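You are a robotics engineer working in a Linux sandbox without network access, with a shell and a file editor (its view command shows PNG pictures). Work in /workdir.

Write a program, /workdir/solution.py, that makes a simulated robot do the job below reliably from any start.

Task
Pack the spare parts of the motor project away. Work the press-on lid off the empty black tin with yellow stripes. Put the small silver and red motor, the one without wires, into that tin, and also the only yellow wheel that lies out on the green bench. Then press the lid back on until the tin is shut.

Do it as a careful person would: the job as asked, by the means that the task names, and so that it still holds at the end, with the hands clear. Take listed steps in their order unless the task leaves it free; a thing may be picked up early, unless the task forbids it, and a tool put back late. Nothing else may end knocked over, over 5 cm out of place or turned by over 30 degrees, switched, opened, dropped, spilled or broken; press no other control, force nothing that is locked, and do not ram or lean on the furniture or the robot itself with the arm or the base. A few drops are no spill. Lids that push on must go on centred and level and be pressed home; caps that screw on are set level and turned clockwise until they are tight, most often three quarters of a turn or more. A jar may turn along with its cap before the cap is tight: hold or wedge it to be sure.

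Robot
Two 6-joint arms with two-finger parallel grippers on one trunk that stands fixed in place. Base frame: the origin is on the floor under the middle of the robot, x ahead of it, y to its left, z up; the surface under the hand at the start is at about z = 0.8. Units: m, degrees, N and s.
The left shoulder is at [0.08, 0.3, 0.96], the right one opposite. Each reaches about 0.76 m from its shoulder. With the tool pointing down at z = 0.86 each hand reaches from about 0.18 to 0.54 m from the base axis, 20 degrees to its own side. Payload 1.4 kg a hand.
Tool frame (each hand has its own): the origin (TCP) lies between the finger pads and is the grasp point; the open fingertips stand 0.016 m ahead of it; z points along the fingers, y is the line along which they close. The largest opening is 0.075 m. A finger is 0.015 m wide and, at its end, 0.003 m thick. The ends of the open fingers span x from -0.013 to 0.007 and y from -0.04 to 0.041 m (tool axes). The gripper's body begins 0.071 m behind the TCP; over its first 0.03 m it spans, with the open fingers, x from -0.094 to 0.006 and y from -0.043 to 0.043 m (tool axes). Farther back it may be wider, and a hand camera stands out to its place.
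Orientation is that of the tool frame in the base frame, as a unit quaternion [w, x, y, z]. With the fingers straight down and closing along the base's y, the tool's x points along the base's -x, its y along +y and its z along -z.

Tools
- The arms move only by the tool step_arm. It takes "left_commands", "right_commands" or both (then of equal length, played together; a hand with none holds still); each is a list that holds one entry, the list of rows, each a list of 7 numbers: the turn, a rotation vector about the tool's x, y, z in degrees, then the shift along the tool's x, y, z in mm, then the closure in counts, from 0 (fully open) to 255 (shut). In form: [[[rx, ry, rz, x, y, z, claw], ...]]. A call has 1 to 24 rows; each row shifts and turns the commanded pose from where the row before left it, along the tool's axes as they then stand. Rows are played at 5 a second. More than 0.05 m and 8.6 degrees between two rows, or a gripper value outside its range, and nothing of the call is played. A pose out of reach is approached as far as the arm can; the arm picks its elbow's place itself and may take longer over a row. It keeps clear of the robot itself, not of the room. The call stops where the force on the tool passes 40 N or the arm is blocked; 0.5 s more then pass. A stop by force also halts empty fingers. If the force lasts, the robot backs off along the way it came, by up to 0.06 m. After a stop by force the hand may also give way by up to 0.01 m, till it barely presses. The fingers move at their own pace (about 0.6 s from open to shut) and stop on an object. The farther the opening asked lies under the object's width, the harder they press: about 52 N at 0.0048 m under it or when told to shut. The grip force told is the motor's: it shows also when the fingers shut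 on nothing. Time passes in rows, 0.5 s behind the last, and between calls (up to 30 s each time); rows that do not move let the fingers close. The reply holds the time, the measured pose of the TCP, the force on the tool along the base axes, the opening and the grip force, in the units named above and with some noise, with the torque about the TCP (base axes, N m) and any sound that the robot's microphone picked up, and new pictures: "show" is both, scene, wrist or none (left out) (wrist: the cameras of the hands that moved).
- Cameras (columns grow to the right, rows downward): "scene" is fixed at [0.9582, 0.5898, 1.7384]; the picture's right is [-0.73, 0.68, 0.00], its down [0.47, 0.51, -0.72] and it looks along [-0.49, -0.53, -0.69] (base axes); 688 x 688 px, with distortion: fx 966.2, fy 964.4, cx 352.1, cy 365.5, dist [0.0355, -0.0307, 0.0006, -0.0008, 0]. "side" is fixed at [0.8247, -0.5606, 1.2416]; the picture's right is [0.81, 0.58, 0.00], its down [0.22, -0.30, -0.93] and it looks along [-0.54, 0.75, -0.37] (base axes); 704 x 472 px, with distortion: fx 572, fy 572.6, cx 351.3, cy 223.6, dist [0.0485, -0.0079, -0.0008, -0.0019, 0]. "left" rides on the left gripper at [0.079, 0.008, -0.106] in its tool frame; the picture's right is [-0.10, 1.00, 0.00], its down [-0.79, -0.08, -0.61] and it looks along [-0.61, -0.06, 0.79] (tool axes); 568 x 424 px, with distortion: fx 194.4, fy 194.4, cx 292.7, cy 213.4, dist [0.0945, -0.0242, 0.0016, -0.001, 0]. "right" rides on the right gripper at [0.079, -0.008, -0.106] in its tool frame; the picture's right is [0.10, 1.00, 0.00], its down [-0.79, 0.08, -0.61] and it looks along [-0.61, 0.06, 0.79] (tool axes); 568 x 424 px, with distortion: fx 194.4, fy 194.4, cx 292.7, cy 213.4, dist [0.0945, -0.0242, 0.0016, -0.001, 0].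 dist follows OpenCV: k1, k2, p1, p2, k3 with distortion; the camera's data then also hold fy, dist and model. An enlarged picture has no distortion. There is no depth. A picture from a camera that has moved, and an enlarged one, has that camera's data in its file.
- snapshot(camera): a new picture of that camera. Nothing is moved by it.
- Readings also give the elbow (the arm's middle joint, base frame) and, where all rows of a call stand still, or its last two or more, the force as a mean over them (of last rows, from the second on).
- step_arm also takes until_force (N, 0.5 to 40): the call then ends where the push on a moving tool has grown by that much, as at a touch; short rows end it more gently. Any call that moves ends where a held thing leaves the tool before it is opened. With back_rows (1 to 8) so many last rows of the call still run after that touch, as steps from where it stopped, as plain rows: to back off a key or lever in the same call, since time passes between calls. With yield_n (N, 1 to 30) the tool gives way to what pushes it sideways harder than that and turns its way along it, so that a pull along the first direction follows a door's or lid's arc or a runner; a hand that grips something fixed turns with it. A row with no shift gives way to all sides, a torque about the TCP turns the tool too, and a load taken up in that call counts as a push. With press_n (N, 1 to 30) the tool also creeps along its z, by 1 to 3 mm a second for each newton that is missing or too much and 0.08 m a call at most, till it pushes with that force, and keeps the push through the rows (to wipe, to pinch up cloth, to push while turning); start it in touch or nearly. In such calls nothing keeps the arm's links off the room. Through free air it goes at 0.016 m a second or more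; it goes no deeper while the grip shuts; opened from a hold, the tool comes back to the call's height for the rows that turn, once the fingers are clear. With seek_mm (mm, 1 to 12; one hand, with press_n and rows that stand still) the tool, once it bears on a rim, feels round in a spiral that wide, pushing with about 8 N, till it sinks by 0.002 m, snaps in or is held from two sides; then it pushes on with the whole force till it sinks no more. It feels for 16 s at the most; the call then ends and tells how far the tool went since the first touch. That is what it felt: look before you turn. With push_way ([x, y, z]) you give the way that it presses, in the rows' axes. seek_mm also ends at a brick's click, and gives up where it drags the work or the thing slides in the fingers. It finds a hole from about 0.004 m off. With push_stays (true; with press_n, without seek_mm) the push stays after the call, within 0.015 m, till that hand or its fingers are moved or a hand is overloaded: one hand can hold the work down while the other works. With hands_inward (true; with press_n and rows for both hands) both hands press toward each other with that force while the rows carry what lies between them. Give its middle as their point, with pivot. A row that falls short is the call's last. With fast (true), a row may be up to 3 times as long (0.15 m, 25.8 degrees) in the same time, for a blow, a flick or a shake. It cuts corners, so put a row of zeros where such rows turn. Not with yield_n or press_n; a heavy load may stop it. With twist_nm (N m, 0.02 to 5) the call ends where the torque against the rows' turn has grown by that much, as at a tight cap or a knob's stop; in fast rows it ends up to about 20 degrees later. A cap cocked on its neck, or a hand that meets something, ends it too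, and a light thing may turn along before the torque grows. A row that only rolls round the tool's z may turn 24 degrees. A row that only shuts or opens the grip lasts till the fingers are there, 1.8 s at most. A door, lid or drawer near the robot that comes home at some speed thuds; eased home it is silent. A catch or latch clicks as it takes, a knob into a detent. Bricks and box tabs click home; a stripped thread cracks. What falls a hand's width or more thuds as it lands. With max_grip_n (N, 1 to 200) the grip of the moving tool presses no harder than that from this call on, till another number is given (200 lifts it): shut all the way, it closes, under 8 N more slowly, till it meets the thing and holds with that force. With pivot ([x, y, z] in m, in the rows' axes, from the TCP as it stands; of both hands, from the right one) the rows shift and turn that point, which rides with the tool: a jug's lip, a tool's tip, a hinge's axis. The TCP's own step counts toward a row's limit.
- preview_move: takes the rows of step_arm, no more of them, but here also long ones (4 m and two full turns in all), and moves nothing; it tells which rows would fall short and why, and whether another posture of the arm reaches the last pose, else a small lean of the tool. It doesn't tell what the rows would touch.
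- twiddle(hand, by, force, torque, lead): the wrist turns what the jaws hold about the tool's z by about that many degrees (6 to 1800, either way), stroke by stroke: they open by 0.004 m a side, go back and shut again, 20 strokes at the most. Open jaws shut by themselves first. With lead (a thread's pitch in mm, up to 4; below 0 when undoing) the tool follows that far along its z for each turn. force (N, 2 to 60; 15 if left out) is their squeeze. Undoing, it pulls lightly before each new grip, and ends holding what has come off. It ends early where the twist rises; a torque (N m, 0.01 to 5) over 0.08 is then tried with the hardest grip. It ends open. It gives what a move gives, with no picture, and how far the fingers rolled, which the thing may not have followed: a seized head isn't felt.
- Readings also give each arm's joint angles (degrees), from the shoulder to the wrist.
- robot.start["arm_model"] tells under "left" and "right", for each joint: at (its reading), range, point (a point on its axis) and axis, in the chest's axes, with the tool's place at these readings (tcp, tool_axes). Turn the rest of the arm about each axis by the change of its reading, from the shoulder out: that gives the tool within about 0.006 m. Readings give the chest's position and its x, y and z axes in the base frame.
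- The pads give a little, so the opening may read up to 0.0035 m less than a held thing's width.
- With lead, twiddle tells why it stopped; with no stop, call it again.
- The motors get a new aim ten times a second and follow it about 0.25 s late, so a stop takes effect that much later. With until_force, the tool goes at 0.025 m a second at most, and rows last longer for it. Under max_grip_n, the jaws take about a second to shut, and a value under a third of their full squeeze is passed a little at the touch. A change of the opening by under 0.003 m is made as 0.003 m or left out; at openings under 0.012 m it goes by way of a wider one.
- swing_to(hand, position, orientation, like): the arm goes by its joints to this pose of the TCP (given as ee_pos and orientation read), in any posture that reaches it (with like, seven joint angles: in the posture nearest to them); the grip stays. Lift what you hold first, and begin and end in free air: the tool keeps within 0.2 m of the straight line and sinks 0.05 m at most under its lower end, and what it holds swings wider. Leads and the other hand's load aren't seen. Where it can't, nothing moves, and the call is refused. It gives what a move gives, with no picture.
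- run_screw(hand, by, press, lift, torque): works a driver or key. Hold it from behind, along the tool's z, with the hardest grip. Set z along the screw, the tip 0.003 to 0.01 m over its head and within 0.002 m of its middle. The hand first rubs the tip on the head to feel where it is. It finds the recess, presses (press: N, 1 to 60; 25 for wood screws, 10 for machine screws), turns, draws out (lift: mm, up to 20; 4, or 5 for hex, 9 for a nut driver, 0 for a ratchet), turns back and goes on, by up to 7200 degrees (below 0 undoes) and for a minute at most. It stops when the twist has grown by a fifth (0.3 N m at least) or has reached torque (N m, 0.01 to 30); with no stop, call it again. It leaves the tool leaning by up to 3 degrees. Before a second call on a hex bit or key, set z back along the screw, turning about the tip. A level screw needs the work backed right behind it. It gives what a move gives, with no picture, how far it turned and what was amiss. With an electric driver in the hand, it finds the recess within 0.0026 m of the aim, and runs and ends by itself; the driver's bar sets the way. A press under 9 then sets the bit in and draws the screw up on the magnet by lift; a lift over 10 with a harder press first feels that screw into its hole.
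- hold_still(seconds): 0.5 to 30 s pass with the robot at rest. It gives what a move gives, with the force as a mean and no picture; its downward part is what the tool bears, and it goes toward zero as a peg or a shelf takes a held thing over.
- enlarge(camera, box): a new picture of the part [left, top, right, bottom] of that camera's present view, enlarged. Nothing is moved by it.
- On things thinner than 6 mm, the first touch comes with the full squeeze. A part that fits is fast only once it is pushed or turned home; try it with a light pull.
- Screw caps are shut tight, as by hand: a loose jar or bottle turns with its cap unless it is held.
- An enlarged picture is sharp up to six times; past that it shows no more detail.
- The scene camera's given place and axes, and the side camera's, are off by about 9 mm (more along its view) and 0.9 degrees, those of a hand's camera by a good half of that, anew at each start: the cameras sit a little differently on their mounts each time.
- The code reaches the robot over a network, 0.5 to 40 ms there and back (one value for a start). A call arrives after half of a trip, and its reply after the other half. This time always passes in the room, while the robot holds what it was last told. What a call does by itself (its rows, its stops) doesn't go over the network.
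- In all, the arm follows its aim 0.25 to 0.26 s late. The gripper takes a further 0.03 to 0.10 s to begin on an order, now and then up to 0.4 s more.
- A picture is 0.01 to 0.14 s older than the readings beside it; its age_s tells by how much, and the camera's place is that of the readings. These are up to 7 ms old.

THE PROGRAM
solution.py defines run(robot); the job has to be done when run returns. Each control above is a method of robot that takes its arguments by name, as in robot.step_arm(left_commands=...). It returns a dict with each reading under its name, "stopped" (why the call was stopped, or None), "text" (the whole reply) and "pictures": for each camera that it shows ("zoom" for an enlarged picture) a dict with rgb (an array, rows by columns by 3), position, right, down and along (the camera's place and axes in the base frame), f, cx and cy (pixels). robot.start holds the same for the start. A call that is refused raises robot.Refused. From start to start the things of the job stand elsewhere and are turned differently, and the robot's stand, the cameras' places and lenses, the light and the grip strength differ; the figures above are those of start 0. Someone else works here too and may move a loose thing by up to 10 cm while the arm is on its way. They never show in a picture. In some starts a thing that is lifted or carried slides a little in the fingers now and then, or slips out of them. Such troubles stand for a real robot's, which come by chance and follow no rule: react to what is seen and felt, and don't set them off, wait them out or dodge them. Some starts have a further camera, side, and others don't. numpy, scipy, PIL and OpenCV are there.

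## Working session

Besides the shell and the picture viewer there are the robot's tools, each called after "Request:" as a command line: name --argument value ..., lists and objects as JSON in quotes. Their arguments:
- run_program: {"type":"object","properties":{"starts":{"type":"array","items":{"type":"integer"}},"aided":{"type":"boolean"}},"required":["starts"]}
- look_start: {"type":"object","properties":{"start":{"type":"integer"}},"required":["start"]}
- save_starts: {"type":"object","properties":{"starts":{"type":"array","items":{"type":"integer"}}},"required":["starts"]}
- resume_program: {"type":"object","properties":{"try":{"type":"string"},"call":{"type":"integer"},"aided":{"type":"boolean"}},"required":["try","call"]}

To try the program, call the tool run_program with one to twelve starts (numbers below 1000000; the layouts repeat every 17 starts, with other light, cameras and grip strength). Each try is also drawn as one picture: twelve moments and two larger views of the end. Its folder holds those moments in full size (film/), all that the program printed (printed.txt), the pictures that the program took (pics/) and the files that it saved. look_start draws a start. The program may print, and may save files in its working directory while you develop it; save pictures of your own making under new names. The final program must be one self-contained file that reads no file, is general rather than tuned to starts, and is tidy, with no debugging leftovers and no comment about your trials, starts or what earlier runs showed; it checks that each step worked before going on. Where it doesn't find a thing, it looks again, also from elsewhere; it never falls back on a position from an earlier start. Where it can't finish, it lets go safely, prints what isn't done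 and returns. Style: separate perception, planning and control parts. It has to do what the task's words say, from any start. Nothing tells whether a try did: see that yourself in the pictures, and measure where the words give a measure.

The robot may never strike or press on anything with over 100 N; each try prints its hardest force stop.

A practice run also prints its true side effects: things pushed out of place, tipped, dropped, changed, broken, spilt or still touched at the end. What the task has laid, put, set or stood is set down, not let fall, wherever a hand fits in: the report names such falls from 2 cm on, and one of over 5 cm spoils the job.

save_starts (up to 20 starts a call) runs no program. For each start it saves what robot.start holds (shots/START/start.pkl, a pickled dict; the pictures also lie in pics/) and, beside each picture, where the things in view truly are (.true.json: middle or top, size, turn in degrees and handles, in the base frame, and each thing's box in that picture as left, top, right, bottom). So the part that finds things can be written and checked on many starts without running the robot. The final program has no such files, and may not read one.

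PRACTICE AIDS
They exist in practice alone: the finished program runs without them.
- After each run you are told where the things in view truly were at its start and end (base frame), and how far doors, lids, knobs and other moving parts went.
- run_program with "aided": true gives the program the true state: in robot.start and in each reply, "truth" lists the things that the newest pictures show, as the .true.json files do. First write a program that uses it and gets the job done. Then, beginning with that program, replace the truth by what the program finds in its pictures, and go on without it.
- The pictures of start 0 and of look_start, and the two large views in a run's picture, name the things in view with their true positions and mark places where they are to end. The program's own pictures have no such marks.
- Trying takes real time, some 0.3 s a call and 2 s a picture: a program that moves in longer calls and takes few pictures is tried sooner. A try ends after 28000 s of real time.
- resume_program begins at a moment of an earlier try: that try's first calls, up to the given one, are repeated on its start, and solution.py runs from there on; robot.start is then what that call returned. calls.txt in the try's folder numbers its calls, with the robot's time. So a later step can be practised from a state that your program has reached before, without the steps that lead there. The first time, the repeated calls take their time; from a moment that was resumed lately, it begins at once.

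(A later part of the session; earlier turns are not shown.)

Request:
run_program --starts '[100,101,102,103,104,105,106,107,108,109]'

```text
start 100: the program ran to its end; ended at 226 s after 245 calls; force stops 0; side effects: none; picture: runs/038_start100/film.png
truly, at the start (base frame, m): empty wax polish tin middle [0.471, 0.061, 0.835], turned 35.0 degrees; spare motor middle [0.415, -0.102, 0.808], turned -90.0 degrees; push-on toy wheel middle [0.43, 0.313, 0.803], turned -123.0 degrees; wood offcut middle [0.53, -0.39, 0.805], turned -75.0 degrees; white motor lead middle [0.564, -0.202, 0.809]; sawn pine block middle [0.6, -0.335, 0.81], turned 5.0 degrees; lolly stick middle [0.503, 0.475, 0.801], turned -92.0 degrees; blue motor lead middle [0.583, -0.206, 0.809]; wood offcut middle [0.515, -0.48, 0.805], turned -35.0 degrees; wired motor middle [0.575, -0.173, 0.808], turned 90.0 degrees; hot glue stick middle [0.579, 0.431, 0.803], turned -171.0 degrees; lolly stick middle [0.525, 0.49, 0.801], turned -87.0 degrees; hot glue stick middle [0.596, 0.415, 0.803], turned 177.0 degrees; lid middle [0.471, 0.061, 0.873], turned 35.0 degrees; hot glue stick middle [0.617, 0.42, 0.803], turned 4.0 degrees; red push-in terminal middle [0.657, -0.259, 0.809], turned to 0.0 degrees (shut 0.0, open 90.0)
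truly, at the end (base frame, m): empty wax polish tin middle [0.471, 0.061, 0.835], turned 35.0 degrees; wood offcut middle [0.53, -0.39, 0.805], turned -75.0 degrees; lolly stick middle [0.503, 0.475, 0.801], turned -92.0 degrees; wood offcut middle [0.515, -0.48, 0.805], turned -35.0 degrees; lolly stick middle [0.525, 0.49, 0.801], turned -87.0 degrees; hot glue stick middle [0.579, 0.431, 0.803], turned -171.0 degrees; sawn pine block middle [0.6, -0.335, 0.81], turned 5.0 degrees; hot glue stick middle [0.596, 0.415, 0.803], turned 177.0 degrees; white motor lead middle [0.564, -0.202, 0.809]; hot glue stick middle [0.617, 0.42, 0.803], turned 4.0 degrees; blue motor lead middle [0.583, -0.206, 0.809]; sanding block middle [0.56, -0.58, 0.815], turned -10.0 degrees; wood offcut middle [0.625, -0.47, 0.804], turned 5.0 degrees; lid middle [0.471, 0.061, 0.873], turned 31.0 degrees; wired motor middle [0.575, -0.173, 0.808], turned 90.0 degrees; red push-in terminal middle [0.657, -0.259, 0.809], turned to 0.0 degrees (shut 0.0, open 90.0)
truly, parts that move: red push-in terminal turns from 0 (shut) to 90 (open) degrees: 0 at the start, 0 to 0 on the way, 0 at the end; black push-in terminal turns from 0 (shut) to 90 (open) degrees: 0 at the start, 0 to 0 on the way, 0 at the end; battery box switch slides from 0 (shut) to 8 (open) mm: -0 at the start, -0 to -0 on the way, -0 at the end; red spare motor shaft turns from 0 (shut) to 360 (open) degrees: 0 at the start, 0 to 0 on the way, -0 at the end; pinwheel pin turns from 0 (shut) to 360 (open) degrees: 0 at the start, 0 to 0 on the way, 0 at the end; wired motor shaft turns from 0 (shut) to 360 (open) degrees: 0 at the start, 0 to 0 on the way, 0 at the end
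see lid #67 [471.6  63.6 886.3] lean 0.4 loose_dot 70 loose_top 78 loose_foot 89
[213]   lid in hand [ 4.89  0.38 15.74] 0.4 21
[220]     see tin #68 [470.7  61.6 802.5] lean 0.1 rim 87 band 100 foot 95 flank 100 dot 100
[220]   seat offset [-1.    0.91  4.57]
[229]     see tin #69 [471.3  62.4 802.5] lean 0.0 rim 89 band 100 foot 98 flank 100 dot 100
[229]   seat offset [-0.34 -0.26  2.44]
[232]     see tin #70 [471.4  63.3 804.8] lean 0.4 rim 54 band 100 foot 88 flank 98 lid 25 dot 100
[232]   lid offset [ 0.08 -0.36  0.72]
[238]   press 5 [ 1.06 -0.32 72.87]
[239]     heard snap
[239]   press 12 [-0.13 -0.69 70.84]
[243]     see tin #71 [470.5  63.1 802.7] lean 0.5 rim 82 band 100 foot 98 flank 100 lid 25 dot 100
[243]   lid offset [-0.03 -0.01 -0.15]
[243] DONE pressing the lid on
The parts are packed and the tin is shut.
calls 245 t 226.4 looks 54 place: n 25 iters 0.7 unsettled 0
.............................................................................................................................................................................................................................................................................................................................................................................................................................................................................................................................................................................................................................................................................................................................................................................................................................................................................................................................................................................................................................................................................................................................................................................................................................................................................................................................................................................................................................................................................................................................................................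...................................................................................................

start 101: the program ran to its end; ended at 276 s after 294 calls; force stops 0; side effects: none; picture: runs/038_start101/film.png
truly, at the start (base frame, m): empty wax polish tin middle [0.481, 0.085, 0.835], turned -42.0 degrees; spare motor middle [0.465, -0.102, 0.808], turned -90.0 degrees; push-on toy wheel middle [0.399, 0.147, 0.803], turned -174.0 degrees; wood offcut middle [0.58, -0.39, 0.805], turned -75.0 degrees; lid middle [0.481, 0.085, 0.873], turned -42.0 degrees; lolly stick middle [0.553, 0.475, 0.801], turned -92.0 degrees; white motor lead middle [0.614, -0.202, 0.809]; sawn pine block middle [0.65, -0.335, 0.81], turned 5.0 degrees; wired motor middle [0.625, -0.173, 0.808], turned 90.0 degrees; lolly stick middle [0.575, 0.49, 0.801], turned -87.0 degrees; hot glue stick middle [0.629, 0.431, 0.803], turned -171.0 degrees; hot glue stick middle [0.646, 0.415, 0.803], turned 177.0 degrees; hot glue stick middle [0.667, 0.42, 0.803], turned 4.0 degrees; red push-in terminal middle [0.707, -0.259, 0.809], turned to 0.0 degrees (shut 0.0, open 90.0); black push-in terminal middle [0.707, -0.241, 0.809], turned to 0.0 degrees (shut 0.0, open 90.0); battery box switch middle [0.726, -0.25, 0.83], slid to -0.0 (shut 0.0, open 0.008)
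truly, at the end (base frame, m): empty wax polish tin middle [0.482, 0.085, 0.835], turned -36.0 degrees; lolly stick middle [0.553, 0.475, 0.801], turned -92.0 degrees; wood offcut middle [0.58, -0.39, 0.805], turned -75.0 degrees; wood offcut middle [0.565, -0.48, 0.805], turned -35.0 degrees; lolly stick middle [0.575, 0.49, 0.801], turned -87.0 degrees; lid middle [0.482, 0.085, 0.873], turned -40.0 degrees; hot glue stick middle [0.629, 0.431, 0.803], turned -171.0 degrees; hot glue stick middle [0.646, 0.415, 0.803], turned 177.0 degrees; sawn pine block middle [0.65, -0.335, 0.81], turned 5.0 degrees; hot glue stick middle [0.667, 0.42, 0.803], turned 4.0 degrees; sanding block middle [0.61, -0.58, 0.815], turned -10.0 degrees; wired motor middle [0.625, -0.173, 0.808], turned 90.0 degrees; wood offcut middle [0.675, -0.47, 0.804], turned 5.0 degrees; plywood base board middle [0.61, 0.65, 0.804], turned -86.0 degrees; battery box middle [0.739, -0.25, 0.813], turned -90.0 degrees
truly, parts that move: red push-in terminal turns from 0 (shut) to 90 (open) degrees: 0 at the start, 0 to 0 on the way, 0 at the end; black push-in terminal turns from 0 (shut) to 90 (open) degrees: 0 at the start, 0 to 0 on the way, 0 at the end; battery box switch slides from 0 (shut) to 8 (open) mm: -0 at the start, -0 to -0 on the way, -0 at the end; red spare motor shaft turns from 0 (shut) to 360 (open) degrees: 0 at the start, 0 to 0 on the way, 0 at the end; pinwheel pin turns from 0 (shut) to 360 (open) degrees: 0 at the start, 0 to 0 on the way, 0 at the end; wired motor shaft turns from 0 (shut) to 360 (open) degrees: 0 at the start, 0 to 0 on the way, 0 at the end
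4] lean 0.2 loose_dot 68 loose_top 43 loose_foot 100
[250]   lid in hand [ 2.59  0.25 15.7 ] 0.2 22
[264]     see tin #84 [480.8  85.4 802.5] lean 0.1 rim 95 band 100 foot 98 flank 67 dot 100
[264]   seat offset [-0.83  0.26  5.47]
[271]     see tin #85 [480.8  84.5 802.6] lean 0.0 rim 95 band 100 foot 98 flank 71 dot 100
[271]   seat offset [-0.36  0.16  2.72]
[274]     see tin #86 [481.1  84.9 803.6] lean 0.0 rim 96 band 100 foot 98 flank 72 dot 100
[274]   lid offset [-0.12  0.03  1.02]
[286]   press 5 [ 1.53 -0.38 74.67]
[287]   press 12 [ 0.84 -0.56 73.23]
[288]     heard snap
[288]   press 18 [ 0.06 -0.4  71.1 ]
[292]     see tin #87 [480.9  85.5 803.2] lean 0.1 rim 96 band 100 foot 98 flank 70 lid 100 dot 100
[292]   lid offset [ 0.04 -0.01 -0.09]
[292] DONE pressing the lid on
The parts are packed and the tin is shut.
calls 294 t 276.3 looks 65 place: n 27 iters 0.7 unsettled 0
.............................................................................................................................................................................................................................................................................................................................................................................................................................................................................................................................................................................................................................................................................................................................................................................................................................................................................................................................................................................................................................................................................................................................................................................................................................................................................................................................................................................................................................................................................................................................................................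...................................................................................................

start 102: the program ran to its end; ended at 241 s after 244 calls; force stops 0; side effects: none; picture: runs/038_start102/film.png
truly, at the start (base frame, m): empty wax polish tin middle [0.455, 0.015, 0.835], turned -75.0 degrees; spare motor middle [0.515, -0.152, 0.808], turned -90.0 degrees; push-on toy wheel middle [0.524, 0.12, 0.803], turned -104.0 degrees; lolly stick middle [0.603, 0.425, 0.801], turned -92.0 degrees; white motor lead middle [0.664, -0.252, 0.809]; wood offcut middle [0.63, -0.44, 0.805], turned -75.0 degrees; lolly stick middle [0.625, 0.44, 0.801], turned -87.0 degrees; lid middle [0.455, 0.015, 0.873], turned -75.0 degrees; wired motor middle [0.675, -0.223, 0.808], turned 90.0 degrees; blue motor lead middle [0.683, -0.256, 0.809]; hot glue stick middle [0.679, 0.381, 0.803], turned -171.0 degrees; hot glue stick middle [0.696, 0.365, 0.803], turned 177.0 degrees; sawn pine block middle [0.7, -0.385, 0.81], turned 5.0 degrees; wood offcut middle [0.615, -0.53, 0.805], turned -35.0 degrees; hot glue stick middle [0.717, 0.37, 0.803], turned 4.0 degrees; ringed propeller middle [0.669, -0.083, 0.816], turned -90.0 degrees
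truly, at the end (base frame, m): empty wax polish tin middle [0.455, 0.015, 0.835], turned -70.0 degrees; lolly stick middle [0.603, 0.425, 0.801], turned -92.0 degrees; lolly stick middle [0.625, 0.44, 0.801], turned -87.0 degrees; wood offcut middle [0.63, -0.44, 0.805], turned -75.0 degrees; wood offcut middle [0.615, -0.53, 0.805], turned -35.0 degrees; hot glue stick middle [0.679, 0.381, 0.803], turned -171.0 degrees; white motor lead middle [0.664, -0.252, 0.809]; lid middle [0.455, 0.015, 0.873], turned -76.0 degrees; hot glue stick middle [0.696, 0.365, 0.803], turned 177.0 degrees; sawn pine block middle [0.7, -0.385, 0.81], turned 5.0 degrees; blue motor lead middle [0.683, -0.256, 0.809]; wired motor middle [0.675, -0.223, 0.808], turned 90.0 degrees; hot glue stick middle [0.717, 0.37, 0.803], turned 4.0 degrees; plywood base board middle [0.66, 0.6, 0.804], turned -86.0 degrees; sanding block middle [0.66, -0.63, 0.815], turned -10.0 degrees
truly, parts that move: black push-in terminal turns from 0 (shut) to 90 (open) degrees: 0 at the start, 0 to 0 on the way, 0 at the end; red push-in terminal turns from 0 (shut) to 90 (open) degrees: 0 at the start, 0 to 0 on the way, 0 at the end; red spare motor shaft turns from 0 (shut) to 360 (open) degrees: 0 at the start, 0 to 0.1 on the way, 0.1 at the end; pinwheel pin turns from 0 (shut) to 360 (open) degrees: 0 at the start, 0 to 0 on the way, 0 at the end; wired motor shaft turns from 0 (shut) to 360 (open) degrees: 0 at the start, 0 to 0 on the way, 0 at the end; battery box switch slides from 0 (shut) to 8 (open) mm: -0 at the start, -0 to -0 on the way, -0 at the end
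82.4] lean 0.2 loose_dot 100 loose_top 100 loose_foot 37
[216]   lid in hand [ 5.45 -0.94 14.93] 0.2 20
[218]     see tin #65 [453.3  23.6 799.7] lean 0.0 rim 100 band 100 foot 90 flank 87 dot 100
[218]   seat offset [-0.73  0.12  5.88]
[226]     see tin #66 [452.8  23.5 799.6] lean 0.1 rim 100 band 100 foot 88 flank 85 dot 100
[226]   seat offset [0.18 0.12 2.17]
[229]     see tin #67 [453.   23.2 800.4] lean 0.1 rim 100 band 100 foot 90 flank 89 dot 100
[229]   lid offset [0.11 0.25 1.06]
[236]   press 5 [ 1.45 -0.5  74.94]
[237]   press 12 [ 0.84 -0.44 73.92]
[238]     heard snap
[238]   press 18 [ 0.46  0.6  72.12]
[242]     see tin #68 [452.9  24.1 800.4] lean 0.1 rim 100 band 100 foot 93 flank 86 lid 0 dot 100
[242]   lid offset [-0.11  0.12  0.12]
[242] DONE pressing the lid on
The parts are packed and the tin is shut.
calls 244 t 241.0 looks 51 place: n 24 iters 0.7 unsettled 1
.............................................................................................................................................................................................................................................................................................................................................................................................................................................................................................................................................................................................................................................................................................................................................................................................................................................................................................................................................................................................................................................................................................................................................................................................................................................................................................................................................................................................................................................................................................................................................................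...................................................................................................

start 103: the program ran to its end; ended at 235 s after 252 calls; force stops 0; side effects: none; picture: runs/038_start103/film.png
truly, at the start (base frame, m): empty wax polish tin middle [0.416, -0.048, 0.835], turned 78.0 degrees; spare motor middle [0.515, -0.102, 0.808], turned -90.0 degrees; push-on toy wheel middle [0.561, 0.326, 0.803], turned 132.0 degrees; lid middle [0.416, -0.048, 0.873], turned 78.0 degrees; wood offcut middle [0.63, -0.39, 0.805], turned -75.0 degrees; lolly stick middle [0.603, 0.475, 0.801], turned -92.0 degrees; white motor lead middle [0.664, -0.202, 0.809]; wood offcut middle [0.615, -0.48, 0.805], turned -35.0 degrees; blue motor lead middle [0.683, -0.206, 0.809]; lolly stick middle [0.625, 0.49, 0.801], turned -87.0 degrees; sawn pine block middle [0.7, -0.335, 0.81], turned 5.0 degrees; wired motor middle [0.675, -0.173, 0.808], turned 90.0 degrees; hot glue stick middle [0.679, 0.431, 0.803], turned -171.0 degrees; hot glue stick middle [0.696, 0.415, 0.803], turned 177.0 degrees; hot glue stick middle [0.717, 0.42, 0.803], turned 4.0 degrees; red push-in terminal middle [0.757, -0.259, 0.809], turned to 0.0 degrees (shut 0.0, open 90.0)
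truly, at the end (base frame, m): empty wax polish tin middle [0.416, -0.048, 0.835], turned 78.0 degrees; lolly stick middle [0.603, 0.475, 0.801], turned -92.0 degrees; wood offcut middle [0.63, -0.39, 0.805], turned -75.0 degrees; lid middle [0.416, -0.048, 0.873], turned 53.0 degrees; wood offcut middle [0.615, -0.48, 0.805], turned -35.0 degrees; lolly stick middle [0.625, 0.49, 0.801], turned -87.0 degrees; hot glue stick middle [0.679, 0.431, 0.803], turned -171.0 degrees; sawn pine block middle [0.7, -0.335, 0.81], turned 5.0 degrees; hot glue stick middle [0.696, 0.415, 0.803], turned 177.0 degrees; sanding block middle [0.66, -0.58, 0.815], turned -10.0 degrees; hot glue stick middle [0.717, 0.42, 0.803], turned 4.0 degrees; wired motor middle [0.675, -0.173, 0.808], turned 90.0 degrees; wood offcut middle [0.725, -0.47, 0.804], turned 5.0 degrees
truly, parts that move: red push-in terminal turns from 0 (shut) to 90 (open) degrees: 0 at the start, 0 to 0 on the way, 0 at the end; black push-in terminal turns from 0 (shut) to 90 (open) degrees: 0 at the start, 0 to 0 on the way, 0 at the end; battery box switch slides from 0 (shut) to 8 (open) mm: -0 at the start, -0 to -0 on the way, -0 at the end; red spare motor shaft turns from 0 (shut) to 360 (open) degrees: 0 at the start, 0 to 0 on the way, 0 at the end; pinwheel pin turns from 0 (shut) to 360 (open) degrees: 0 at the start, 0 to 0 on the way, 0 at the end; wired motor shaft turns from 0 (shut) to 360 (open) degrees: 0 at the start, 0 to 0 on the way, 0 at the end
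885.5] lean 0.3 loose_dot 100 loose_top 100 loose_foot 16
[208]   lid in hand [-0.26 -1.04 19.08] 0.3 22
[222]     see tin #68 [415.9 -47.7 803.1] lean 0.1 rim 82 band 100 foot 98 flank 56 dot 100
[222]   seat offset [ 0.66 -0.26  4.86]
[230]     see tin #69 [415.8 -48.1 803. ] lean 0.0 rim 80 band 100 foot 100 flank 65 dot 100
[230]   seat offset [0.06 0.14 3.15]
[233]     see tin #70 [416.4 -48.5 803.9] lean 0.1 rim 88 band 100 foot 98 flank 56 dot 100
[233]   lid offset [0.77 0.58 0.57]
[244]   press 5 [ 0.55  3.25 75.57]
[245]   press 12 [-0.27  2.34 74.36]
[246]     heard snap
[246]   press 18 [-0.98  0.56 72.41]
[250]     see tin #71 [416.3 -49.8 803.3] lean 0.2 rim 90 band 100 foot 95 flank 56 lid 100 dot 100
[250]   lid offset [ 0.43  0.27 -0.53]
[250] DONE pressing the lid on
The parts are packed and the tin is shut.
calls 252 t 235.2 looks 53 place: n 26 iters 0.7 unsettled 1
.............................................................................................................................................................................................................................................................................................................................................................................................................................................................................................................................................................................................................................................................................................................................................................................................................................................................................................................................................................................................................................................................................................................................................................................................................................................................................................................................................................................................................................................................................................................................................................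...................................................................................................

start 104: the program ran to its end; ended at 216 s after 232 calls; force stops 0; side effects: none; picture: runs/038_start104/film.png
truly, at the start (base frame, m): empty wax polish tin middle [0.468, 0.175, 0.835], turned -108.0 degrees; spare motor middle [0.465, -0.102, 0.808], turned -90.0 degrees; push-on toy wheel middle [0.386, 0.205, 0.803], turned -153.0 degrees; lid middle [0.468, 0.175, 0.873], turned -108.0 degrees; red spare motor shaft middle [0.465, -0.121, 0.807], turned to 0.0 degrees (shut 0.0, open 360.0); wood offcut middle [0.58, -0.39, 0.805], turned -75.0 degrees; white motor lead middle [0.614, -0.202, 0.809]; lolly stick middle [0.553, 0.475, 0.801], turned -92.0 degrees; wood offcut middle [0.565, -0.48, 0.805], turned -35.0 degrees; blue motor lead middle [0.633, -0.206, 0.809]; sawn pine block middle [0.65, -0.335, 0.81], turned 5.0 degrees; wired motor middle [0.625, -0.173, 0.808], turned 90.0 degrees; lolly stick middle [0.575, 0.49, 0.801], turned -87.0 degrees; hot glue stick middle [0.646, 0.415, 0.803], turned 177.0 degrees; hot glue stick middle [0.667, 0.42, 0.803], turned 4.0 degrees; red push-in terminal middle [0.707, -0.259, 0.809], turned to 0.0 degrees (shut 0.0, open 90.0)
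truly, at the end (base frame, m): empty wax polish tin middle [0.468, 0.175, 0.835], turned -110.0 degrees; lid middle [0.468, 0.175, 0.873], turned -100.0 degrees; lolly stick middle [0.553, 0.475, 0.801], turned -92.0 degrees; wood offcut middle [0.58, -0.39, 0.805], turned -75.0 degrees; wood offcut middle [0.565, -0.48, 0.805], turned -35.0 degrees; lolly stick middle [0.575, 0.49, 0.801], turned -87.0 degrees; hot glue stick middle [0.629, 0.431, 0.803], turned -171.0 degrees; hot glue stick middle [0.646, 0.415, 0.803], turned 177.0 degrees; sawn pine block middle [0.65, -0.335, 0.81], turned 5.0 degrees; hot glue stick middle [0.667, 0.42, 0.803], turned 4.0 degrees; sanding block middle [0.61, -0.58, 0.815], turned -10.0 degrees; wired motor middle [0.625, -0.173, 0.808], turned 90.0 degrees; wood offcut middle [0.675, -0.47, 0.804], turned 5.0 degrees; plywood base board middle [0.61, 0.65, 0.804], turned -86.0 degrees; battery box switch middle [0.726, -0.25, 0.83], slid to -0.0 (shut 0.0, open 0.008); hot glue stick middle [0.75, 0.431, 0.82], turned 0.0 degrees
truly, parts that move: red spare motor shaft turns from 0 (shut) to 360 (open) degrees: 0 at the start, 0 to 0 on the way, 0 at the end; red push-in terminal turns from 0 (shut) to 90 (open) degrees: 0 at the start, 0 to 0 on the way, 0 at the end; black push-in terminal turns from 0 (shut) to 90 (open) degrees: 0 at the start, 0 to 0 on the way, 0 at the end; battery box switch slides from 0 (shut) to 8 (open) mm: -0 at the start, -0 to -0 on the way, -0 at the end; pinwheel pin turns from 0 (shut) to 360 (open) degrees: 0 at the start, 0 to 0 on the way, 0 at the end
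3 802.4] lean 0.1 rim 98 band 100 foot 86 flank 60 dot 100
[198]   seat offset [-1.87  0.22  5.37]
[205]     see tin #63 [465.2 175.6 802.2] lean 0.1 rim 98 band 100 foot 88 flank 60 dot 100
[205]   seat offset [-0.99  0.34  2.79]
[210]     see tin #64 [465.2 175.6 802.5] lean 0.1 rim 100 band 100 foot 88 flank 60 dot 100
[210]   seat offset [-0.38 -0.08  3.29]
[213]     see tin #65 [465.4 175.2 803.6] lean 0.1 rim 97 band 100 foot 83 flank 56 dot 100
[213]   lid offset [-0.09 -0.12  1.36]
[224]   press 5 [ 1.01  0.52 74.99]
[225]   press 12 [ 0.39  1.26 73.58]
[226]     heard snap
[226]   press 18 [-1.06  1.62 71.23]
[230]     see tin #66 [466.  176.8 803.4] lean 0.1 rim 96 band 100 foot 83 flank 55 lid 100 dot 100
[230]   lid offset [-0.33  0.09  0.29]
[230] DONE pressing the lid on
The parts are packed and the tin is shut.
calls 232 t 216.1 looks 49 place: n 25 iters 0.7 unsettled 1
.............................................................................................................................................................................................................................................................................................................................................................................................................................................................................................................................................................................................................................................................................................................................................................................................................................................................................................................................................................................................................................................................................................................................................................................................................................................................................................................................................................................................................................................................................................................................................................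...................................................................................................

start 105: the program ran to its end; ended at 203 s after 215 calls; force stops 0; side effects: none; picture: runs/038_start105/film.png
truly, at the start (base frame, m): empty wax polish tin middle [0.398, 0.161, 0.835], turned 42.0 degrees; spare motor middle [0.415, -0.102, 0.808], turned -90.0 degrees; push-on toy wheel middle [0.464, 0.305, 0.803], turned -139.0 degrees; lid middle [0.398, 0.161, 0.873], turned 42.0 degrees; white motor lead end middle [0.552, -0.229, 0.801], turned 26.0 degrees; white motor lead middle [0.564, -0.202, 0.809]; sawn pine block middle [0.6, -0.335, 0.81], turned 5.0 degrees; lolly stick middle [0.503, 0.475, 0.801], turned -92.0 degrees; blue motor lead middle [0.583, -0.206, 0.809]; wood offcut middle [0.515, -0.48, 0.805], turned -35.0 degrees; wired motor middle [0.575, -0.173, 0.808], turned 90.0 degrees; hot glue stick middle [0.579, 0.431, 0.803], turned -171.0 degrees; lolly stick middle [0.525, 0.49, 0.801], turned -87.0 degrees; wired motor shaft middle [0.575, -0.154, 0.807], turned to 0.0 degrees (shut 0.0, open 360.0); hot glue stick middle [0.596, 0.415, 0.803], turned 177.0 degrees; hot glue stick middle [0.617, 0.42, 0.803], turned 4.0 degrees
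truly, at the end (base frame, m): empty wax polish tin middle [0.398, 0.161, 0.835], turned 41.0 degrees; lid middle [0.398, 0.161, 0.873], turned 40.0 degrees; wood offcut middle [0.53, -0.39, 0.805], turned -75.0 degrees; lolly stick middle [0.503, 0.475, 0.801], turned -92.0 degrees; wood offcut middle [0.515, -0.48, 0.805], turned -35.0 degrees; lolly stick middle [0.525, 0.49, 0.801], turned -87.0 degrees; hot glue stick middle [0.579, 0.431, 0.803], turned -171.0 degrees; white motor lead end middle [0.552, -0.229, 0.801], turned 26.0 degrees; sawn pine block middle [0.6, -0.335, 0.81], turned 5.0 degrees; hot glue stick middle [0.596, 0.415, 0.803], turned 177.0 degrees; white motor lead middle [0.564, -0.202, 0.809]; hot glue stick middle [0.617, 0.42, 0.803], turned 4.0 degrees; blue motor lead middle [0.583, -0.206, 0.809]; sanding block middle [0.56, -0.58, 0.815], turned -10.0 degrees; wood offcut middle [0.625, -0.47, 0.804], turned 5.0 degrees; wired motor middle [0.575, -0.173, 0.808], turned 90.0 degrees
truly, parts that move: wired motor shaft turns from 0 (shut) to 360 (open) degrees: 0 at the start, 0 to 0 on the way, 0 at the end; red push-in terminal turns from 0 (shut) to 90 (open) degrees: 0 at the start, 0 to 0 on the way, 0 at the end; black push-in terminal turns from 0 (shut) to 90 (open) degrees: 0 at the start, 0 to 0 on the way, 0 at the end; battery box switch slides from 0 (shut) to 8 (open) mm: -0 at the start, -0 to -0 on the way, -0 at the end; red spare motor shaft turns from 0 (shut) to 360 (open) degrees: 0 at the start, 0 to 0 on the way, -0 at the end; pinwheel pin turns from 0 (shut) to 360 (open) degrees: 0 at the start, 0 to 0 on the way, 0 at the end; glue gun trigger slides from 0 (shut) to 12 (open) mm: -0 at the start, -0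 to -0 on the way, -0 at the end
 804.4] lean 0.1 rim 98 band 100 foot 95 flank 100 dot 100
[191]   seat offset [-1.17 -0.35  4.88]
[194]     see tin #62 [397.9 159.4 804. ] lean 0.1 rim 100 band 100 foot 95 flank 100 dot 100
[194]   seat offset [-0.57 -0.63  3.72]
[199]     see tin #63 [398.  159.6 803.6] lean 0.1 rim 98 band 100 foot 93 flank 100 dot 100
[199]   seat offset [0.1  0.08 2.78]
[202]     see tin #64 [397.9 159.  804.2] lean 0.0 rim 99 band 100 foot 98 flank 100 dot 100
[202]   lid offset [ 0.51 -0.1   1.05]
[207]   press 5 [ 1.89 -0.33 74.8 ]
[208]   press 12 [ 1.1  -0.44 73.37]
[209]     heard snap
[209]   press 18 [-0.19 -0.43 71.63]
[213]     see tin #65 [397.5 158.5 804.6] lean 0.1 rim 98 band 100 foot 98 flank 100 lid 87 dot 100
[213]   lid offset [ 0.2  -0.13 -0.23]
[213] DONE pressing the lid on
The parts are packed and the tin is shut.
calls 215 t 202.7 looks 48 place: n 24 iters 0.7 unsettled 1
............................................................................................................................................................................................................................................................................................................................................................................................................................................................................................................................................................................................................................................................................................................................................................................................................................................................................................................................................................................................................................................................................................................................................................................................................................................................................................................................................................................................................................................................................................................................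....................................................................................................................................

start 106: the program ran to its end; ended at 256 s after 273 calls; force stops 0; side effects: none; picture: runs/038_start106/film.png
truly, at the start (base frame, m): empty wax polish tin middle [0.389, 0.058, 0.835], turned 91.0 degrees; spare motor middle [0.415, -0.152, 0.808], turned -90.0 degrees; push-on toy wheel middle [0.403, 0.174, 0.803], turned -45.0 degrees; white motor lead middle [0.564, -0.252, 0.809]; lolly stick middle [0.503, 0.425, 0.801], turned -92.0 degrees; blue motor lead middle [0.583, -0.256, 0.809]; wired motor middle [0.575, -0.223, 0.808], turned 90.0 degrees; lolly stick middle [0.525, 0.44, 0.801], turned -87.0 degrees; hot glue stick middle [0.579, 0.381, 0.803], turned -171.0 degrees; hot glue stick middle [0.596, 0.365, 0.803], turned 177.0 degrees; sawn pine block middle [0.6, -0.385, 0.81], turned 5.0 degrees; lid middle [0.389, 0.058, 0.873], turned 91.0 degrees; hot glue stick middle [0.617, 0.37, 0.803], turned 4.0 degrees; wood offcut middle [0.515, -0.53, 0.805], turned -35.0 degrees; red push-in terminal middle [0.657, -0.309, 0.809], turned to 0.0 degrees (shut 0.0, open 90.0); black push-in terminal middle [0.657, -0.291, 0.809], turned to 0.0 degrees (shut 0.0, open 90.0)
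truly, at the end (base frame, m): empty wax polish tin middle [0.391, 0.057, 0.835], turned 90.0 degrees; lolly stick middle [0.503, 0.425, 0.801], turned -92.0 degrees; lolly stick middle [0.525, 0.44, 0.801], turned -87.0 degrees; wood offcut middle [0.515, -0.53, 0.805], turned -35.0 degrees; hot glue stick middle [0.579, 0.381, 0.803], turned -171.0 degrees; hot glue stick middle [0.596, 0.365, 0.803], turned 177.0 degrees; sawn pine block middle [0.6, -0.385, 0.81], turned 5.0 degrees; wired motor middle [0.575, -0.223, 0.808], turned 90.0 degrees; hot glue stick middle [0.617, 0.37, 0.803], turned 4.0 degrees; lid middle [0.391, 0.057, 0.873], turned 94.0 degrees; plywood base board middle [0.56, 0.6, 0.804], turned -86.0 degrees; wood offcut middle [0.625, -0.52, 0.804], turned 5.0 degrees; sanding block middle [0.56, -0.63, 0.815], turned -10.0 degrees; battery box middle [0.689, -0.3, 0.813], turned -90.0 degrees; rechargeable block battery middle [0.7, -0.3, 0.838], turned -90.0 degrees; ringed propeller middle [0.569, -0.083, 0.816], turned -90.0 degrees
truly, parts that move: red push-in terminal turns from 0 (shut) to 90 (open) degrees: 0 at the start, 0 to 0 on the way, 0 at the end; black push-in terminal turns from 0 (shut) to 90 (open) degrees: 0 at the start, 0 to 0 on the way, 0 at the end; battery box switch slides from 0 (shut) to 8 (open) mm: -0 at the start, -0 to -0 on the way, -0 at the end; pinwheel pin turns from 0 (shut) to 360 (open) degrees: 0 at the start, 0 to 0 on the way, 0 at the end; red spare motor shaft turns from 0 (shut) to 360 (open) degrees: 0 at the start, 0 to 0 on the way, -0 at the end; wired motor shaft turns from 0 (shut) to 360 (open) degrees: 0 at the start, 0 to 0 on the way, 0 at the end; glue gun trigger slides from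 0 (shut) to 12 (open) mm: -0 at the start, -0 to -0 on the way, -0 at the end
an 1.5 loose_dot 70 loose_top 100 loose_foot 89
[241]   lid in hand [ 3.32 -0.64 15.35] 1.5 21
[250]     see tin #68 [392.7  68.5 798.7] lean 0.0 rim 97 band 100 foot 95 flank 100 dot 100
[250]   seat offset [-1.33  0.52  5.34]
[256]     see tin #69 [393.4  69.1 798.5] lean 0.1 rim 97 band 100 foot 98 flank 100 dot 100
[256]   seat offset [-0.25 -0.01  2.29]
[259]     see tin #70 [393.1  68.6 799. ] lean 0.0 rim 99 band 100 foot 98 flank 100 dot 100
[259]   lid offset [-0.06 -0.09  1.18]
[265]   press 5 [ 1.59 -1.41 75.69]
[266]   press 12 [ 1.45 -0.74 75.19]
[267]     heard snap
[267]   press 18 [ 1.18 -0.05 73.75]
[271]     see tin #71 [393.4  68.3 799.8] lean 0.1 rim 100 band 100 foot 100 flank 100 lid 67 dot 100
[271]   lid offset [-0.25  0.17  0.28]
[271] DONE pressing the lid on
The parts are packed and the tin is shut.
calls 273 t 256.3 looks 54 place: n 28 iters 0.7 unsettled 2
..............................................................................................................................................................................................................................................................................................................................................................................................................................................................................................................................................................................................................................................................................................................................................................................................................................................................................................................................................................................................................................................................................................................................................................................................................................................................................................................................................................................................................................................................................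..................................................................................................................................................................................

start 107: the program ran to its end; ended at 506 s after 589 calls; force stops 0; side effects: none; picture: runs/038_start107/film.png
truly, at the start (base frame, m): empty wax polish tin middle [0.412, 0.15, 0.835], turned 4.0 degrees; spare motor middle [0.415, -0.102, 0.808], turned -90.0 degrees; push-on toy wheel middle [0.448, 0.243, 0.803], turned -22.0 degrees; lid middle [0.412, 0.15, 0.873], turned 4.0 degrees; wood offcut middle [0.53, -0.39, 0.805], turned -75.0 degrees; white motor lead middle [0.564, -0.202, 0.809]; sawn pine block middle [0.6, -0.335, 0.81], turned 5.0 degrees; lolly stick middle [0.503, 0.475, 0.801], turned -92.0 degrees; blue motor lead middle [0.583, -0.206, 0.809]; wood offcut middle [0.515, -0.48, 0.805], turned -35.0 degrees; wired motor middle [0.575, -0.173, 0.808], turned 90.0 degrees; lolly stick middle [0.525, 0.49, 0.801], turned -87.0 degrees; hot glue stick middle [0.596, 0.415, 0.803], turned 177.0 degrees; hot glue stick middle [0.617, 0.42, 0.803], turned 4.0 degrees; red push-in terminal middle [0.657, -0.259, 0.809], turned to 0.0 degrees (shut 0.0, open 90.0); black push-in terminal middle [0.657, -0.241, 0.809], turned to 0.0 degrees (shut 0.0, open 90.0)
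truly, at the end (base frame, m): empty wax polish tin middle [0.407, 0.151, 0.835], turned -1.0 degrees; lid middle [0.407, 0.151, 0.873], turned -33.0 degrees; wood offcut middle [0.53, -0.39, 0.805], turned -75.0 degrees; lolly stick middle [0.503, 0.475, 0.801], turned -92.0 degrees; wood offcut middle [0.515, -0.48, 0.805], turned -35.0 degrees; lolly stick middle [0.525, 0.49, 0.801], turned -87.0 degrees; hot glue stick middle [0.579, 0.431, 0.803], turned -171.0 degrees; hot glue stick middle [0.596, 0.415, 0.803], turned 177.0 degrees; sawn pine block middle [0.6, -0.335, 0.81], turned 5.0 degrees; hot glue stick middle [0.617, 0.42, 0.803], turned 4.0 degrees; blue motor lead middle [0.583, -0.206, 0.809]; sanding block middle [0.56, -0.58, 0.815], turned -10.0 degrees; wired motor middle [0.575, -0.173, 0.808], turned 90.0 degrees; wood offcut middle [0.625, -0.47, 0.804], turned 5.0 degrees; red push-in terminal middle [0.657, -0.259, 0.809], turned to 0.0 degrees (shut 0.0, open 90.0); black push-in terminal middle [0.657, -0.241, 0.809], turned to 0.0 degrees (shut 0.0, open 90.0)
truly, parts that move: red push-in terminal turns from 0 (shut) to 90 (open) degrees: 0 at the start, 0 to 0 on the way, 0 at the end; black push-in terminal turns from 0 (shut) to 90 (open) degrees: 0 at the start, 0 to 0 on the way, 0 at the end; battery box switch slides from 0 (shut) to 8 (open) mm: -0 at the start, -0 to -0 on the way, -0 at the end; red spare motor shaft turns from 0 (shut) to 360 (open) degrees: 0 at the start, 0 to 0 on the way, -0 at the end; pinwheel pin turns from 0 (shut) to 360 (open) degrees: 0 at the start, 0 to 0 on the way, 0 at the end
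h 69.4 latched False offset [-1.06 -0.89  0.85]
[557]     see tin #193 [407.9 148.5 804.4] lean 0.0 rim 100 band 100 foot 98 flank 76 dot 100
[561]     see tin #194 [406.1 149.2 804. ] lean 0.4 rim 98 band 97 foot 93 flank 92 lid 100 dot 100
[561]   line_up tin h 70.5 err [ 1.2  1.9 -0.8] [ 0.3 -0.   0. ]
[573]     see tin #195 [407.1 148.4 803.9] lean 0.0 rim 98 band 100 foot 98 flank 88 lid 100 dot 100
[573]   line_up tin h 69.7 err [ 0.2 -1.1  0. ] [-0.2 -0.4  0.1]
[573]   pry h 68.4 latched False offset [-0.41 -0.21  0.39]
[578]     see tin #196 [398.1 154.  821.6] lean 2.3 rim 96 band 96 foot 98 flank 85 dot 100
[587]     see tin #197 [405.1 149.  804.3] lean 0.0 rim 99 band 100 foot 95 flank 89 lid 95 dot 100
[587]   lid offset [-0.51 -0.29  0.56]
[587] DONE pressing the lid on
The parts are packed and the tin is shut.
calls 589 t 506.4 looks 153 place: n 64 iters 0.7 unsettled 1
.............................................................................................................................................................................................................................................................................................................................................................................................................................................................................................................................................................................................................................................................................................................................................................................................................................................................................................................................................................................................................................................................................................................................................................................................................................................................................................................................................................................................................................................................................................................................................................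...................................................................................................

start 108: the program ran to its end; ended at 114 s after 111 calls; force stops 0; side effects: none; picture: runs/038_start108/film.png
truly, at the start (base frame, m): empty wax polish tin middle [0.393, -0.05, 0.835], turned 11.0 degrees; spare motor middle [0.465, -0.102, 0.808], turned -90.0 degrees; push-on toy wheel middle [0.524, 0.163, 0.803], turned 3.0 degrees; wood offcut middle [0.58, -0.39, 0.805], turned -75.0 degrees; lid middle [0.393, -0.05, 0.873], turned 11.0 degrees; lolly stick middle [0.553, 0.475, 0.801], turned -92.0 degrees; white motor lead middle [0.614, -0.202, 0.809]; wood offcut middle [0.565, -0.48, 0.805], turned -35.0 degrees; blue motor lead middle [0.633, -0.206, 0.809]; sawn pine block middle [0.65, -0.335, 0.81], turned 5.0 degrees; wired motor middle [0.625, -0.173, 0.808], turned 90.0 degrees; lolly stick middle [0.575, 0.49, 0.801], turned -87.0 degrees; hot glue stick middle [0.629, 0.431, 0.803], turned -171.0 degrees; hot glue stick middle [0.646, 0.415, 0.803], turned 177.0 degrees; hot glue stick middle [0.667, 0.42, 0.803], turned 4.0 degrees; red push-in terminal middle [0.707, -0.259, 0.809], turned to 0.0 degrees (shut 0.0, open 90.0)
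truly, at the end (base frame, m): empty wax polish tin middle [0.393, -0.05, 0.835], turned 6.0 degrees; spare motor middle [0.494, -0.162, 0.808], turned -154.0 degrees; push-on toy wheel middle [0.524, 0.163, 0.803], turned 3.0 degrees; lid middle [0.427, -0.279, 0.802], turned -34.0 degrees; lolly stick middle [0.553, 0.475, 0.801], turned -92.0 degrees; wood offcut middle [0.58, -0.39, 0.805], turned -75.0 degrees; wood offcut middle [0.565, -0.48, 0.805], turned -35.0 degrees; lolly stick middle [0.575, 0.49, 0.801], turned -87.0 degrees; hot glue stick middle [0.629, 0.431, 0.803], turned -171.0 degrees; sawn pine block middle [0.65, -0.335, 0.81], turned 5.0 degrees; hot glue stick middle [0.646, 0.415, 0.803], turned 177.0 degrees; white motor lead middle [0.614, -0.202, 0.809]; hot glue stick middle [0.667, 0.42, 0.803], turned 4.0 degrees; blue motor lead middle [0.633, -0.206, 0.809]; sanding block middle [0.61, -0.58, 0.815], turned -10.0 degrees; wired motor middle [0.625, -0.173, 0.808], turned 90.0 degrees
truly, parts that move: red push-in terminal turns from 0 (shut) to 90 (open) degrees: 0 at the start, 0 to 0 on the way, 0 at the end; black push-in terminal turns from 0 (shut) to 90 (open) degrees: 0 at the start, 0 to 0 on the way, 0 at the end; battery box switch slides from 0 (shut) to 8 (open) mm: -0 at the start, -0 to -0 on the way, -0 at the end; red spare motor shaft turns from 0 (shut) to 360 (open) degrees: 0 at the start, 0 to 0 on the way, 0 at the end; pinwheel pin turns from 0 (shut) to 360 (open) degrees: 0 at the start, 0 to 0 on the way, 0 at the end
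s moved
[74]     see tin #29 [409.5 -52.6 827.5] lean 1.6 rim 97 band 94 foot 90 flank 56 mouth 91
Setback: the motor is out of reach
[81]     see tin #31 [409.6 -52.5 827.6] lean 1.6 rim 97 band 94 foot 90 flank 56 mouth 90
Setback: the motor is out of reach
[87]     see tin #33 [409.6 -52.5 827.6] lean 1.6 rim 97 band 94 foot 92 flank 56 mouth 90
Setback: the motor is out of reach
[93]     see tin #35 [409.6 -52.5 827.6] lean 1.6 rim 97 band 94 foot 90 flank 55 mouth 90
Setback: the motor is out of reach
[99]     see tin #37 [409.6 -52.6 827.5] lean 1.6 rim 97 band 94 foot 92 flank 59 mouth 91
Setback: the motor is out of reach
[105]     see tin #39 [409.6 -52.5 827.6] lean 1.6 rim 97 band 94 foot 94 flank 56 mouth 90
Setback: the motor is out of reach
Not done: putting the motor in, putting the wheel in, pressing the lid on
calls 111 t 114.3 looks 21 place: n 5 iters 0.7 unsettled 0
.............................................................................................................................................................................................................................................................................................................................................................................................................................................................................................................................................................................................................................................................................................................................................................................................................................................................................................................................................................................................................................................................................................................................................................................................................................................................................................................................................................................................................................................................................................................................................................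...................................................................................................

start 109: the program ran to its end; ended at 305 s after 317 calls; force stops 0; side effects: none; picture: runs/038_start109/film.png
truly, at the start (base frame, m): empty wax polish tin middle [0.437, 0.023, 0.835], turned 123.0 degrees; spare motor middle [0.515, -0.102, 0.808], turned -90.0 degrees; push-on toy wheel middle [0.479, 0.146, 0.803], turned -20.0 degrees; lolly stick middle [0.603, 0.475, 0.801], turned -92.0 degrees; lid middle [0.437, 0.023, 0.873], turned 123.0 degrees; white motor lead middle [0.664, -0.202, 0.809]; lolly stick middle [0.625, 0.49, 0.801], turned -87.0 degrees; sawn pine block middle [0.7, -0.335, 0.81], turned 5.0 degrees; wired motor middle [0.675, -0.173, 0.808], turned 90.0 degrees; hot glue stick middle [0.679, 0.431, 0.803], turned -171.0 degrees; wired motor shaft middle [0.675, -0.154, 0.807], turned to 0.0 degrees (shut 0.0, open 360.0); hot glue stick middle [0.696, 0.415, 0.803], turned 177.0 degrees; hot glue stick middle [0.717, 0.42, 0.803], turned 4.0 degrees; red push-in terminal middle [0.757, -0.259, 0.809], turned to 0.0 degrees (shut 0.0, open 90.0); black push-in terminal middle [0.757, -0.241, 0.809], turned to 0.0 degrees (shut 0.0, open 90.0); toy phone bottle middle [0.668, 0.047, 0.81], turned 87.0 degrees
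truly, at the end (base frame, m): empty wax polish tin middle [0.437, 0.021, 0.835], turned 131.0 degrees; lolly stick middle [0.603, 0.475, 0.801], turned -92.0 degrees; wood offcut middle [0.615, -0.48, 0.805], turned -35.0 degrees; lolly stick middle [0.625, 0.49, 0.801], turned -87.0 degrees; lid middle [0.437, 0.021, 0.873], turned 106.0 degrees; hot glue stick middle [0.679, 0.431, 0.803], turned -171.0 degrees; sawn pine block middle [0.7, -0.335, 0.81], turned 5.0 degrees; hot glue stick middle [0.696, 0.415, 0.803], turned 177.0 degrees; sanding block middle [0.66, -0.58, 0.815], turned -10.0 degrees; hot glue stick middle [0.717, 0.42, 0.803], turned 4.0 degrees; wired motor middle [0.675, -0.173, 0.808], turned 90.0 degrees; wired motor shaft middle [0.675, -0.154, 0.807], turned to 0.0 degrees (shut 0.0, open 360.0); wood offcut middle [0.725, -0.47, 0.804], turned 5.0 degrees
truly, parts that move: wired motor shaft turns from 0 (shut) to 360 (open) degrees: 0 at the start, 0 to 0 on the way, 0 at the end; red push-in terminal turns from 0 (shut) to 90 (open) degrees: 0 at the start, 0 to 0 on the way, 0 at the end; black push-in terminal turns from 0 (shut) to 90 (open) degrees: 0 at the start, 0 to 0 on the way, 0 at the end; battery box switch slides from 0 (shut) to 8 (open) mm: -0 at the start, -0 to -0 on the way, -0 at the end; pinwheel pin turns from 0 (shut) to 360 (open) degrees: 0 at the start, 0 to 0 on the way, 0 at the end; red spare motor shaft turns from 0 (shut) to 360 (open) degrees: 0 at the start, 0 to 0 on the way, 0 at the end
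.9] lean 0.3 loose_dot 100 loose_top 94 loose_foot 8
[285]   lid in hand [ 1.95 -0.62 15.74] 0.3 20
[290]     see tin #88 [435.6  19.9 803.7] lean 0.1 rim 98 band 100 foot 83 flank 89 dot 100
[290]   seat offset [-0.05 -0.14  4.97]
[295]     see tin #89 [436.3  20.8 803.6] lean 0.1 rim 98 band 100 foot 81 flank 87 dot 100
[295]   seat offset [-0.   -0.19  2.41]
[298]     see tin #90 [436.5  20.8 804.3] lean 0.1 rim 99 band 100 foot 76 flank 89 dot 100
[298]   lid offset [-0.24  0.09  1.02]
[309]   press 5 [ 1.42  0.25 74.55]
[310]   press 12 [ 1.05  1.04 72.93]
[311]     heard snap
[311]   press 18 [ 0.14  1.08 70.82]
[315]     see tin #91 [436.3  21.  804.3] lean 0.2 rim 99 band 100 foot 79 flank 84 lid 100 dot 100
[315]   lid offset [-0.09  0.08  0.03]
[315] DONE pressing the lid on
The parts are packed and the tin is shut.
calls 317 t 304.6 looks 69 place: n 30 iters 0.7 unsettled 0
.............................................................................................................................................................................................................................................................................................................................................................................................................................................................................................................................................................................................................................................................................................................................................................................................................................................................................................................................................................................................................................................................................................................................................................................................................................................................................................................................................................................................................................................................................................................................................................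...................................................................................................
```

```bash
cd /workdir && grep -v "^\.\.\." runs/038_start108/printed.txt | cut -c1-200 | sed -n '1,50p'; echo ======; grep "pry w\|pry h\|heard\|Setback\|engage\|in tin\|DONE\|offset\|press\|lid in hand\|gripped" runs/038_start107/printed.txt | cut -c1-180
```

```text
[3] calibrate left [ 4.2 -1.3 -2.6] [-0.02  0.06 -0.55]
[4] calibrate right [-1.2  1.8 -0.8] [ 0.02  0.09 -0.65]
[10]     see tin #6 [409.4 -52.4 828.2] lean 1.7 rim 97 band 97 foot 88 flank 56 dot 100
[12]     see motor #8 [ 469.2 -131.7  795.4] lean 0.0 cap 91 outline 92
[14]     see wheel #10 [534.3 148.4 809.1] lean 1.4 dish 100 tyre 100 tread 100
[14] DONE getting ready
[14] engage tin right 40 20 46 [409.39 -52.42 800.  ]
[16]     see tin #11 [388.8 -61.7 799.4] lean 3.3 rim 99 band 100 foot 0 flank 91 dot 100
[19]     see tin #12 [394.5 -58.2 799.2] lean 0.2 rim 98 band 100 foot 95 flank 84 lid 100 dot 100
[19]   line_up tin h 96.6 err [ 0.5  1.  -1.3] [ 0.   0.4 -0.1]
[22]     see tin #13 [394.5 -57.8 798.9] lean 0.0 rim 96 band 100 foot 95 flank 89 lid 100 dot 100
[22]   line_up tin h 83.3 err [-0.   0.2 -1. ] [ 0.   0.4 -0.1]
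[24]     see tin #14 [394.6 -57.9 798.4] lean 0.0 rim 94 band 100 foot 95 flank 83 lid 100 dot 100
[24]   line_up tin h 72.2 err [ 0.  -0.7 -0.5] [-0.   0.5 -0.1]
[24]   pry h 70.4 latched True offset [ 0.32  0.23 -0.29]
[29]     heard pop
[29]   pry w 69.2 push 69.2 full 68.4 tip 68.4 tip 68.4 False
[33]     see tin #15 None None None
[35]     see lid #16 [394.9 -59.  911.9] lean 1.6 loose_dot 100 loose_top 65 loose_foot 56
[35]   lid in hand [ 1.53 -0.76 16.11] 1.6 28
[36]     see tin #17 [396.  -57.4 797.1] lean 0.1 rim 95 band 100 foot 97 flank 74 mouth 100
[39]   spots 127 65 tilt 27.92172615495835
[55]     touch z [ -1.3  -4.   -8.3 -11.6 -13.2 -16.6 -18.8 -22.2 -23.1 -23.3 -23.4 -23.8] xy [-0.8  0.9] [ 7.7 -0.1] eased [  7.3  -0.3 -23.6]
[58]     see lid #22 [ 424.9 -280.1  795.9] lean 1.3 loose_dot 100 loose_top 100 loose_foot 54
[58] DONE taking the lid off
[58] engage motor right 180 0 171 [ 469.22 -131.72  800.  ]
[62]     see motor #23 [ 456.5 -110.8  791.5] lean 0.0 cap 88 outline 90
[65]     see motor #24 None None None
[67]     see motor #26 None None None
[68]     see motor #27 [606.3   7.3 794.1] lean 0.0 cap 65 outline 67
[68]   line_up motor h 48.1 err [174.6 -77.9   1.9] [ -0.    0.5 151.5]
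Setback: the motor has moved
[74]     see tin #29 [409.5 -52.6 827.5] lean 1.6 rim 97 band 94 foot 90 flank 56 mouth 91
Setback: the motor is out of reach
[81]     see tin #31 [409.6 -52.5 827.6] lean 1.6 rim 97 band 94 foot 90 flank 56 mouth 90
Setback: the motor is out of reach
[87]     see tin #33 [409.6 -52.5 827.6] lean 1.6 rim 97 band 94 foot 92 flank 56 mouth 90
Setback: the motor is out of reach
[93]     see tin #35 [409.6 -52.5 827.6] lean 1.6 rim 97 band 94 foot 90 flank 55 mouth 90
Setback: the motor is out of reach
[99]     see tin #37 [409.6 -52.6 827.5] lean 1.6 rim 97 band 94 foot 92 flank 59 mouth 91
Setback: the motor is out of reach
[105]     see tin #39 [409.6 -52.5 827.6] lean 1.6 rim 97 band 94 foot 94 flank 56 mouth 90
Setback: the motor is out of reach
Not done: putting the motor in, putting the wheel in, pressing the lid on
calls 111 t 114.3 looks 21 place: n 5 iters 0.7 unsettled 0
======
[14] DONE getting ready
[14] engage tin left -20 20 46 [415.23 143.33 800.  ]
[36]   pry h 70.4 latched True offset [-1.71  0.59  1.17]
[50]   pry h 69.4 latched True offset [-0.86  0.1   0.59]
[55]     heard pop
[55]   pry w 69.2 push 69.2 full 68.5 tip 68.5 tip 68.5 False
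[61]   lid in hand [ 2.04 -0.59 13.79] 1.1 28
Setback: the lid is not where it was
[92] engage tin left -20 20 46 [416.41 142.06 800.  ]
[94] DONE taking the lid off
[94] engage motor right 0 10 181 [412.59 -99.54 800.  ]
[125]   gripped motor 0.0189
[126] engage tin right 50 38 37 [410.53 148.26 800.  ]
[134]   in tin 38 26 [-0.34 -0.12 -0.18] 0.0189
[142] DONE putting the motor in
[142] engage wheel left -30 20 178 [446.11 248.74 800.  ]
Setback: the wheel has moved
[159] engage wheel left -60 38 178 [378.67 212.35 800.  ]
Setback: the wheel is not where it was
[190] engage wheel left -40 38 173 [375.45 209.82 800.  ]
Setback: the wheel is not where it was
[221] engage wheel left -80 38 171 [375.66 209.94 800.  ]
Setback: the wheel is not where it was
[251] engage wheel left -60 20 170 [375.08 209.61 800.  ]
[267]   gripped wheel 0.0284
[268] engage tin left -20 23 46 [416.39 140.97 800.  ]
[275]   in tin 23 28 [ 0.4   0.12 -0.2 ] 0.0284
[292] DONE putting the wheel in
[298] engage lid left 20 20 192 [377.56 318.27 800.  ]
[329]   gripped lid 0.0686
[331]   lid in hand [ 6.39 -0.4  12.36] 0.1 20
[331] engage tin left -20 19.622349150815786 46 [410.56 147.11 800.  ]
[334]   lid in hand [ 6.32 -1.21 11.67] 0.4 20
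[344]   lid in hand [ 6.44 -1.19 12.19] 1.4 21
[351]   seat offset [-3.29 -0.16  7.16]
[355]   seat offset [ 1.19 -0.66  3.03]
[358]   seat offset [-0.12 -0.19  2.7 ]
[361]   lid offset [-0.48  0.02  3.23]
[369]   press 5 [ 0.6   0.62 72.97]
[370]   press 12 [-0.85  0.36 71.45]
[371]     heard snap
[371]   press 18 [-1.86  0.06 69.75]
[375]   lid offset [-3.38  1.37  3.32]
Setback: the lid has not snapped home
[382] engage tin left -40 20 46 [416.5  140.74 800.  ]
[403]   pry h 70.4 latched False offset [-1.05  0.94  0.94]
Setback: the left arm was stopped: stopped in row 3 (left hand): the held thing left the tool; the commanded pose is now the measured one
[411] engage tin left 0 20 46 [415.81 140.58 800.  ]
[426]   pry h 70.4 latched False offset [-0.19 -0.15  0.11]
Setback: the left arm was stopped: stopped in row 3 (left hand): the held thing left the tool; the commanded pose is now the measured one
[439] engage tin left 40 20 43 [417.31 148.62 800.  ]
[486]   pry h 70.4 latched False offset [-0.95 -0.78  0.74]
[507]   pry h 69.4 latched False offset [-1.09 -1.06  0.89]
Setback: the left arm was stopped: stopped in row 2 (left hand): the held thing left the tool; the commanded pose is now the measured one
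[519] engage tin left 30 20 39 [415.3  150.06 800.  ]
[534]   pry h 70.4 latched False offset [-1.44 -0.9   1.21]
[553]   pry h 69.4 latched False offset [-1.06 -0.89  0.85]
[573]   pry h 68.4 latched False offset [-0.41 -0.21  0.39]
[587]   lid offset [-0.51 -0.29  0.56]
[587] DONE pressing the lid on
```

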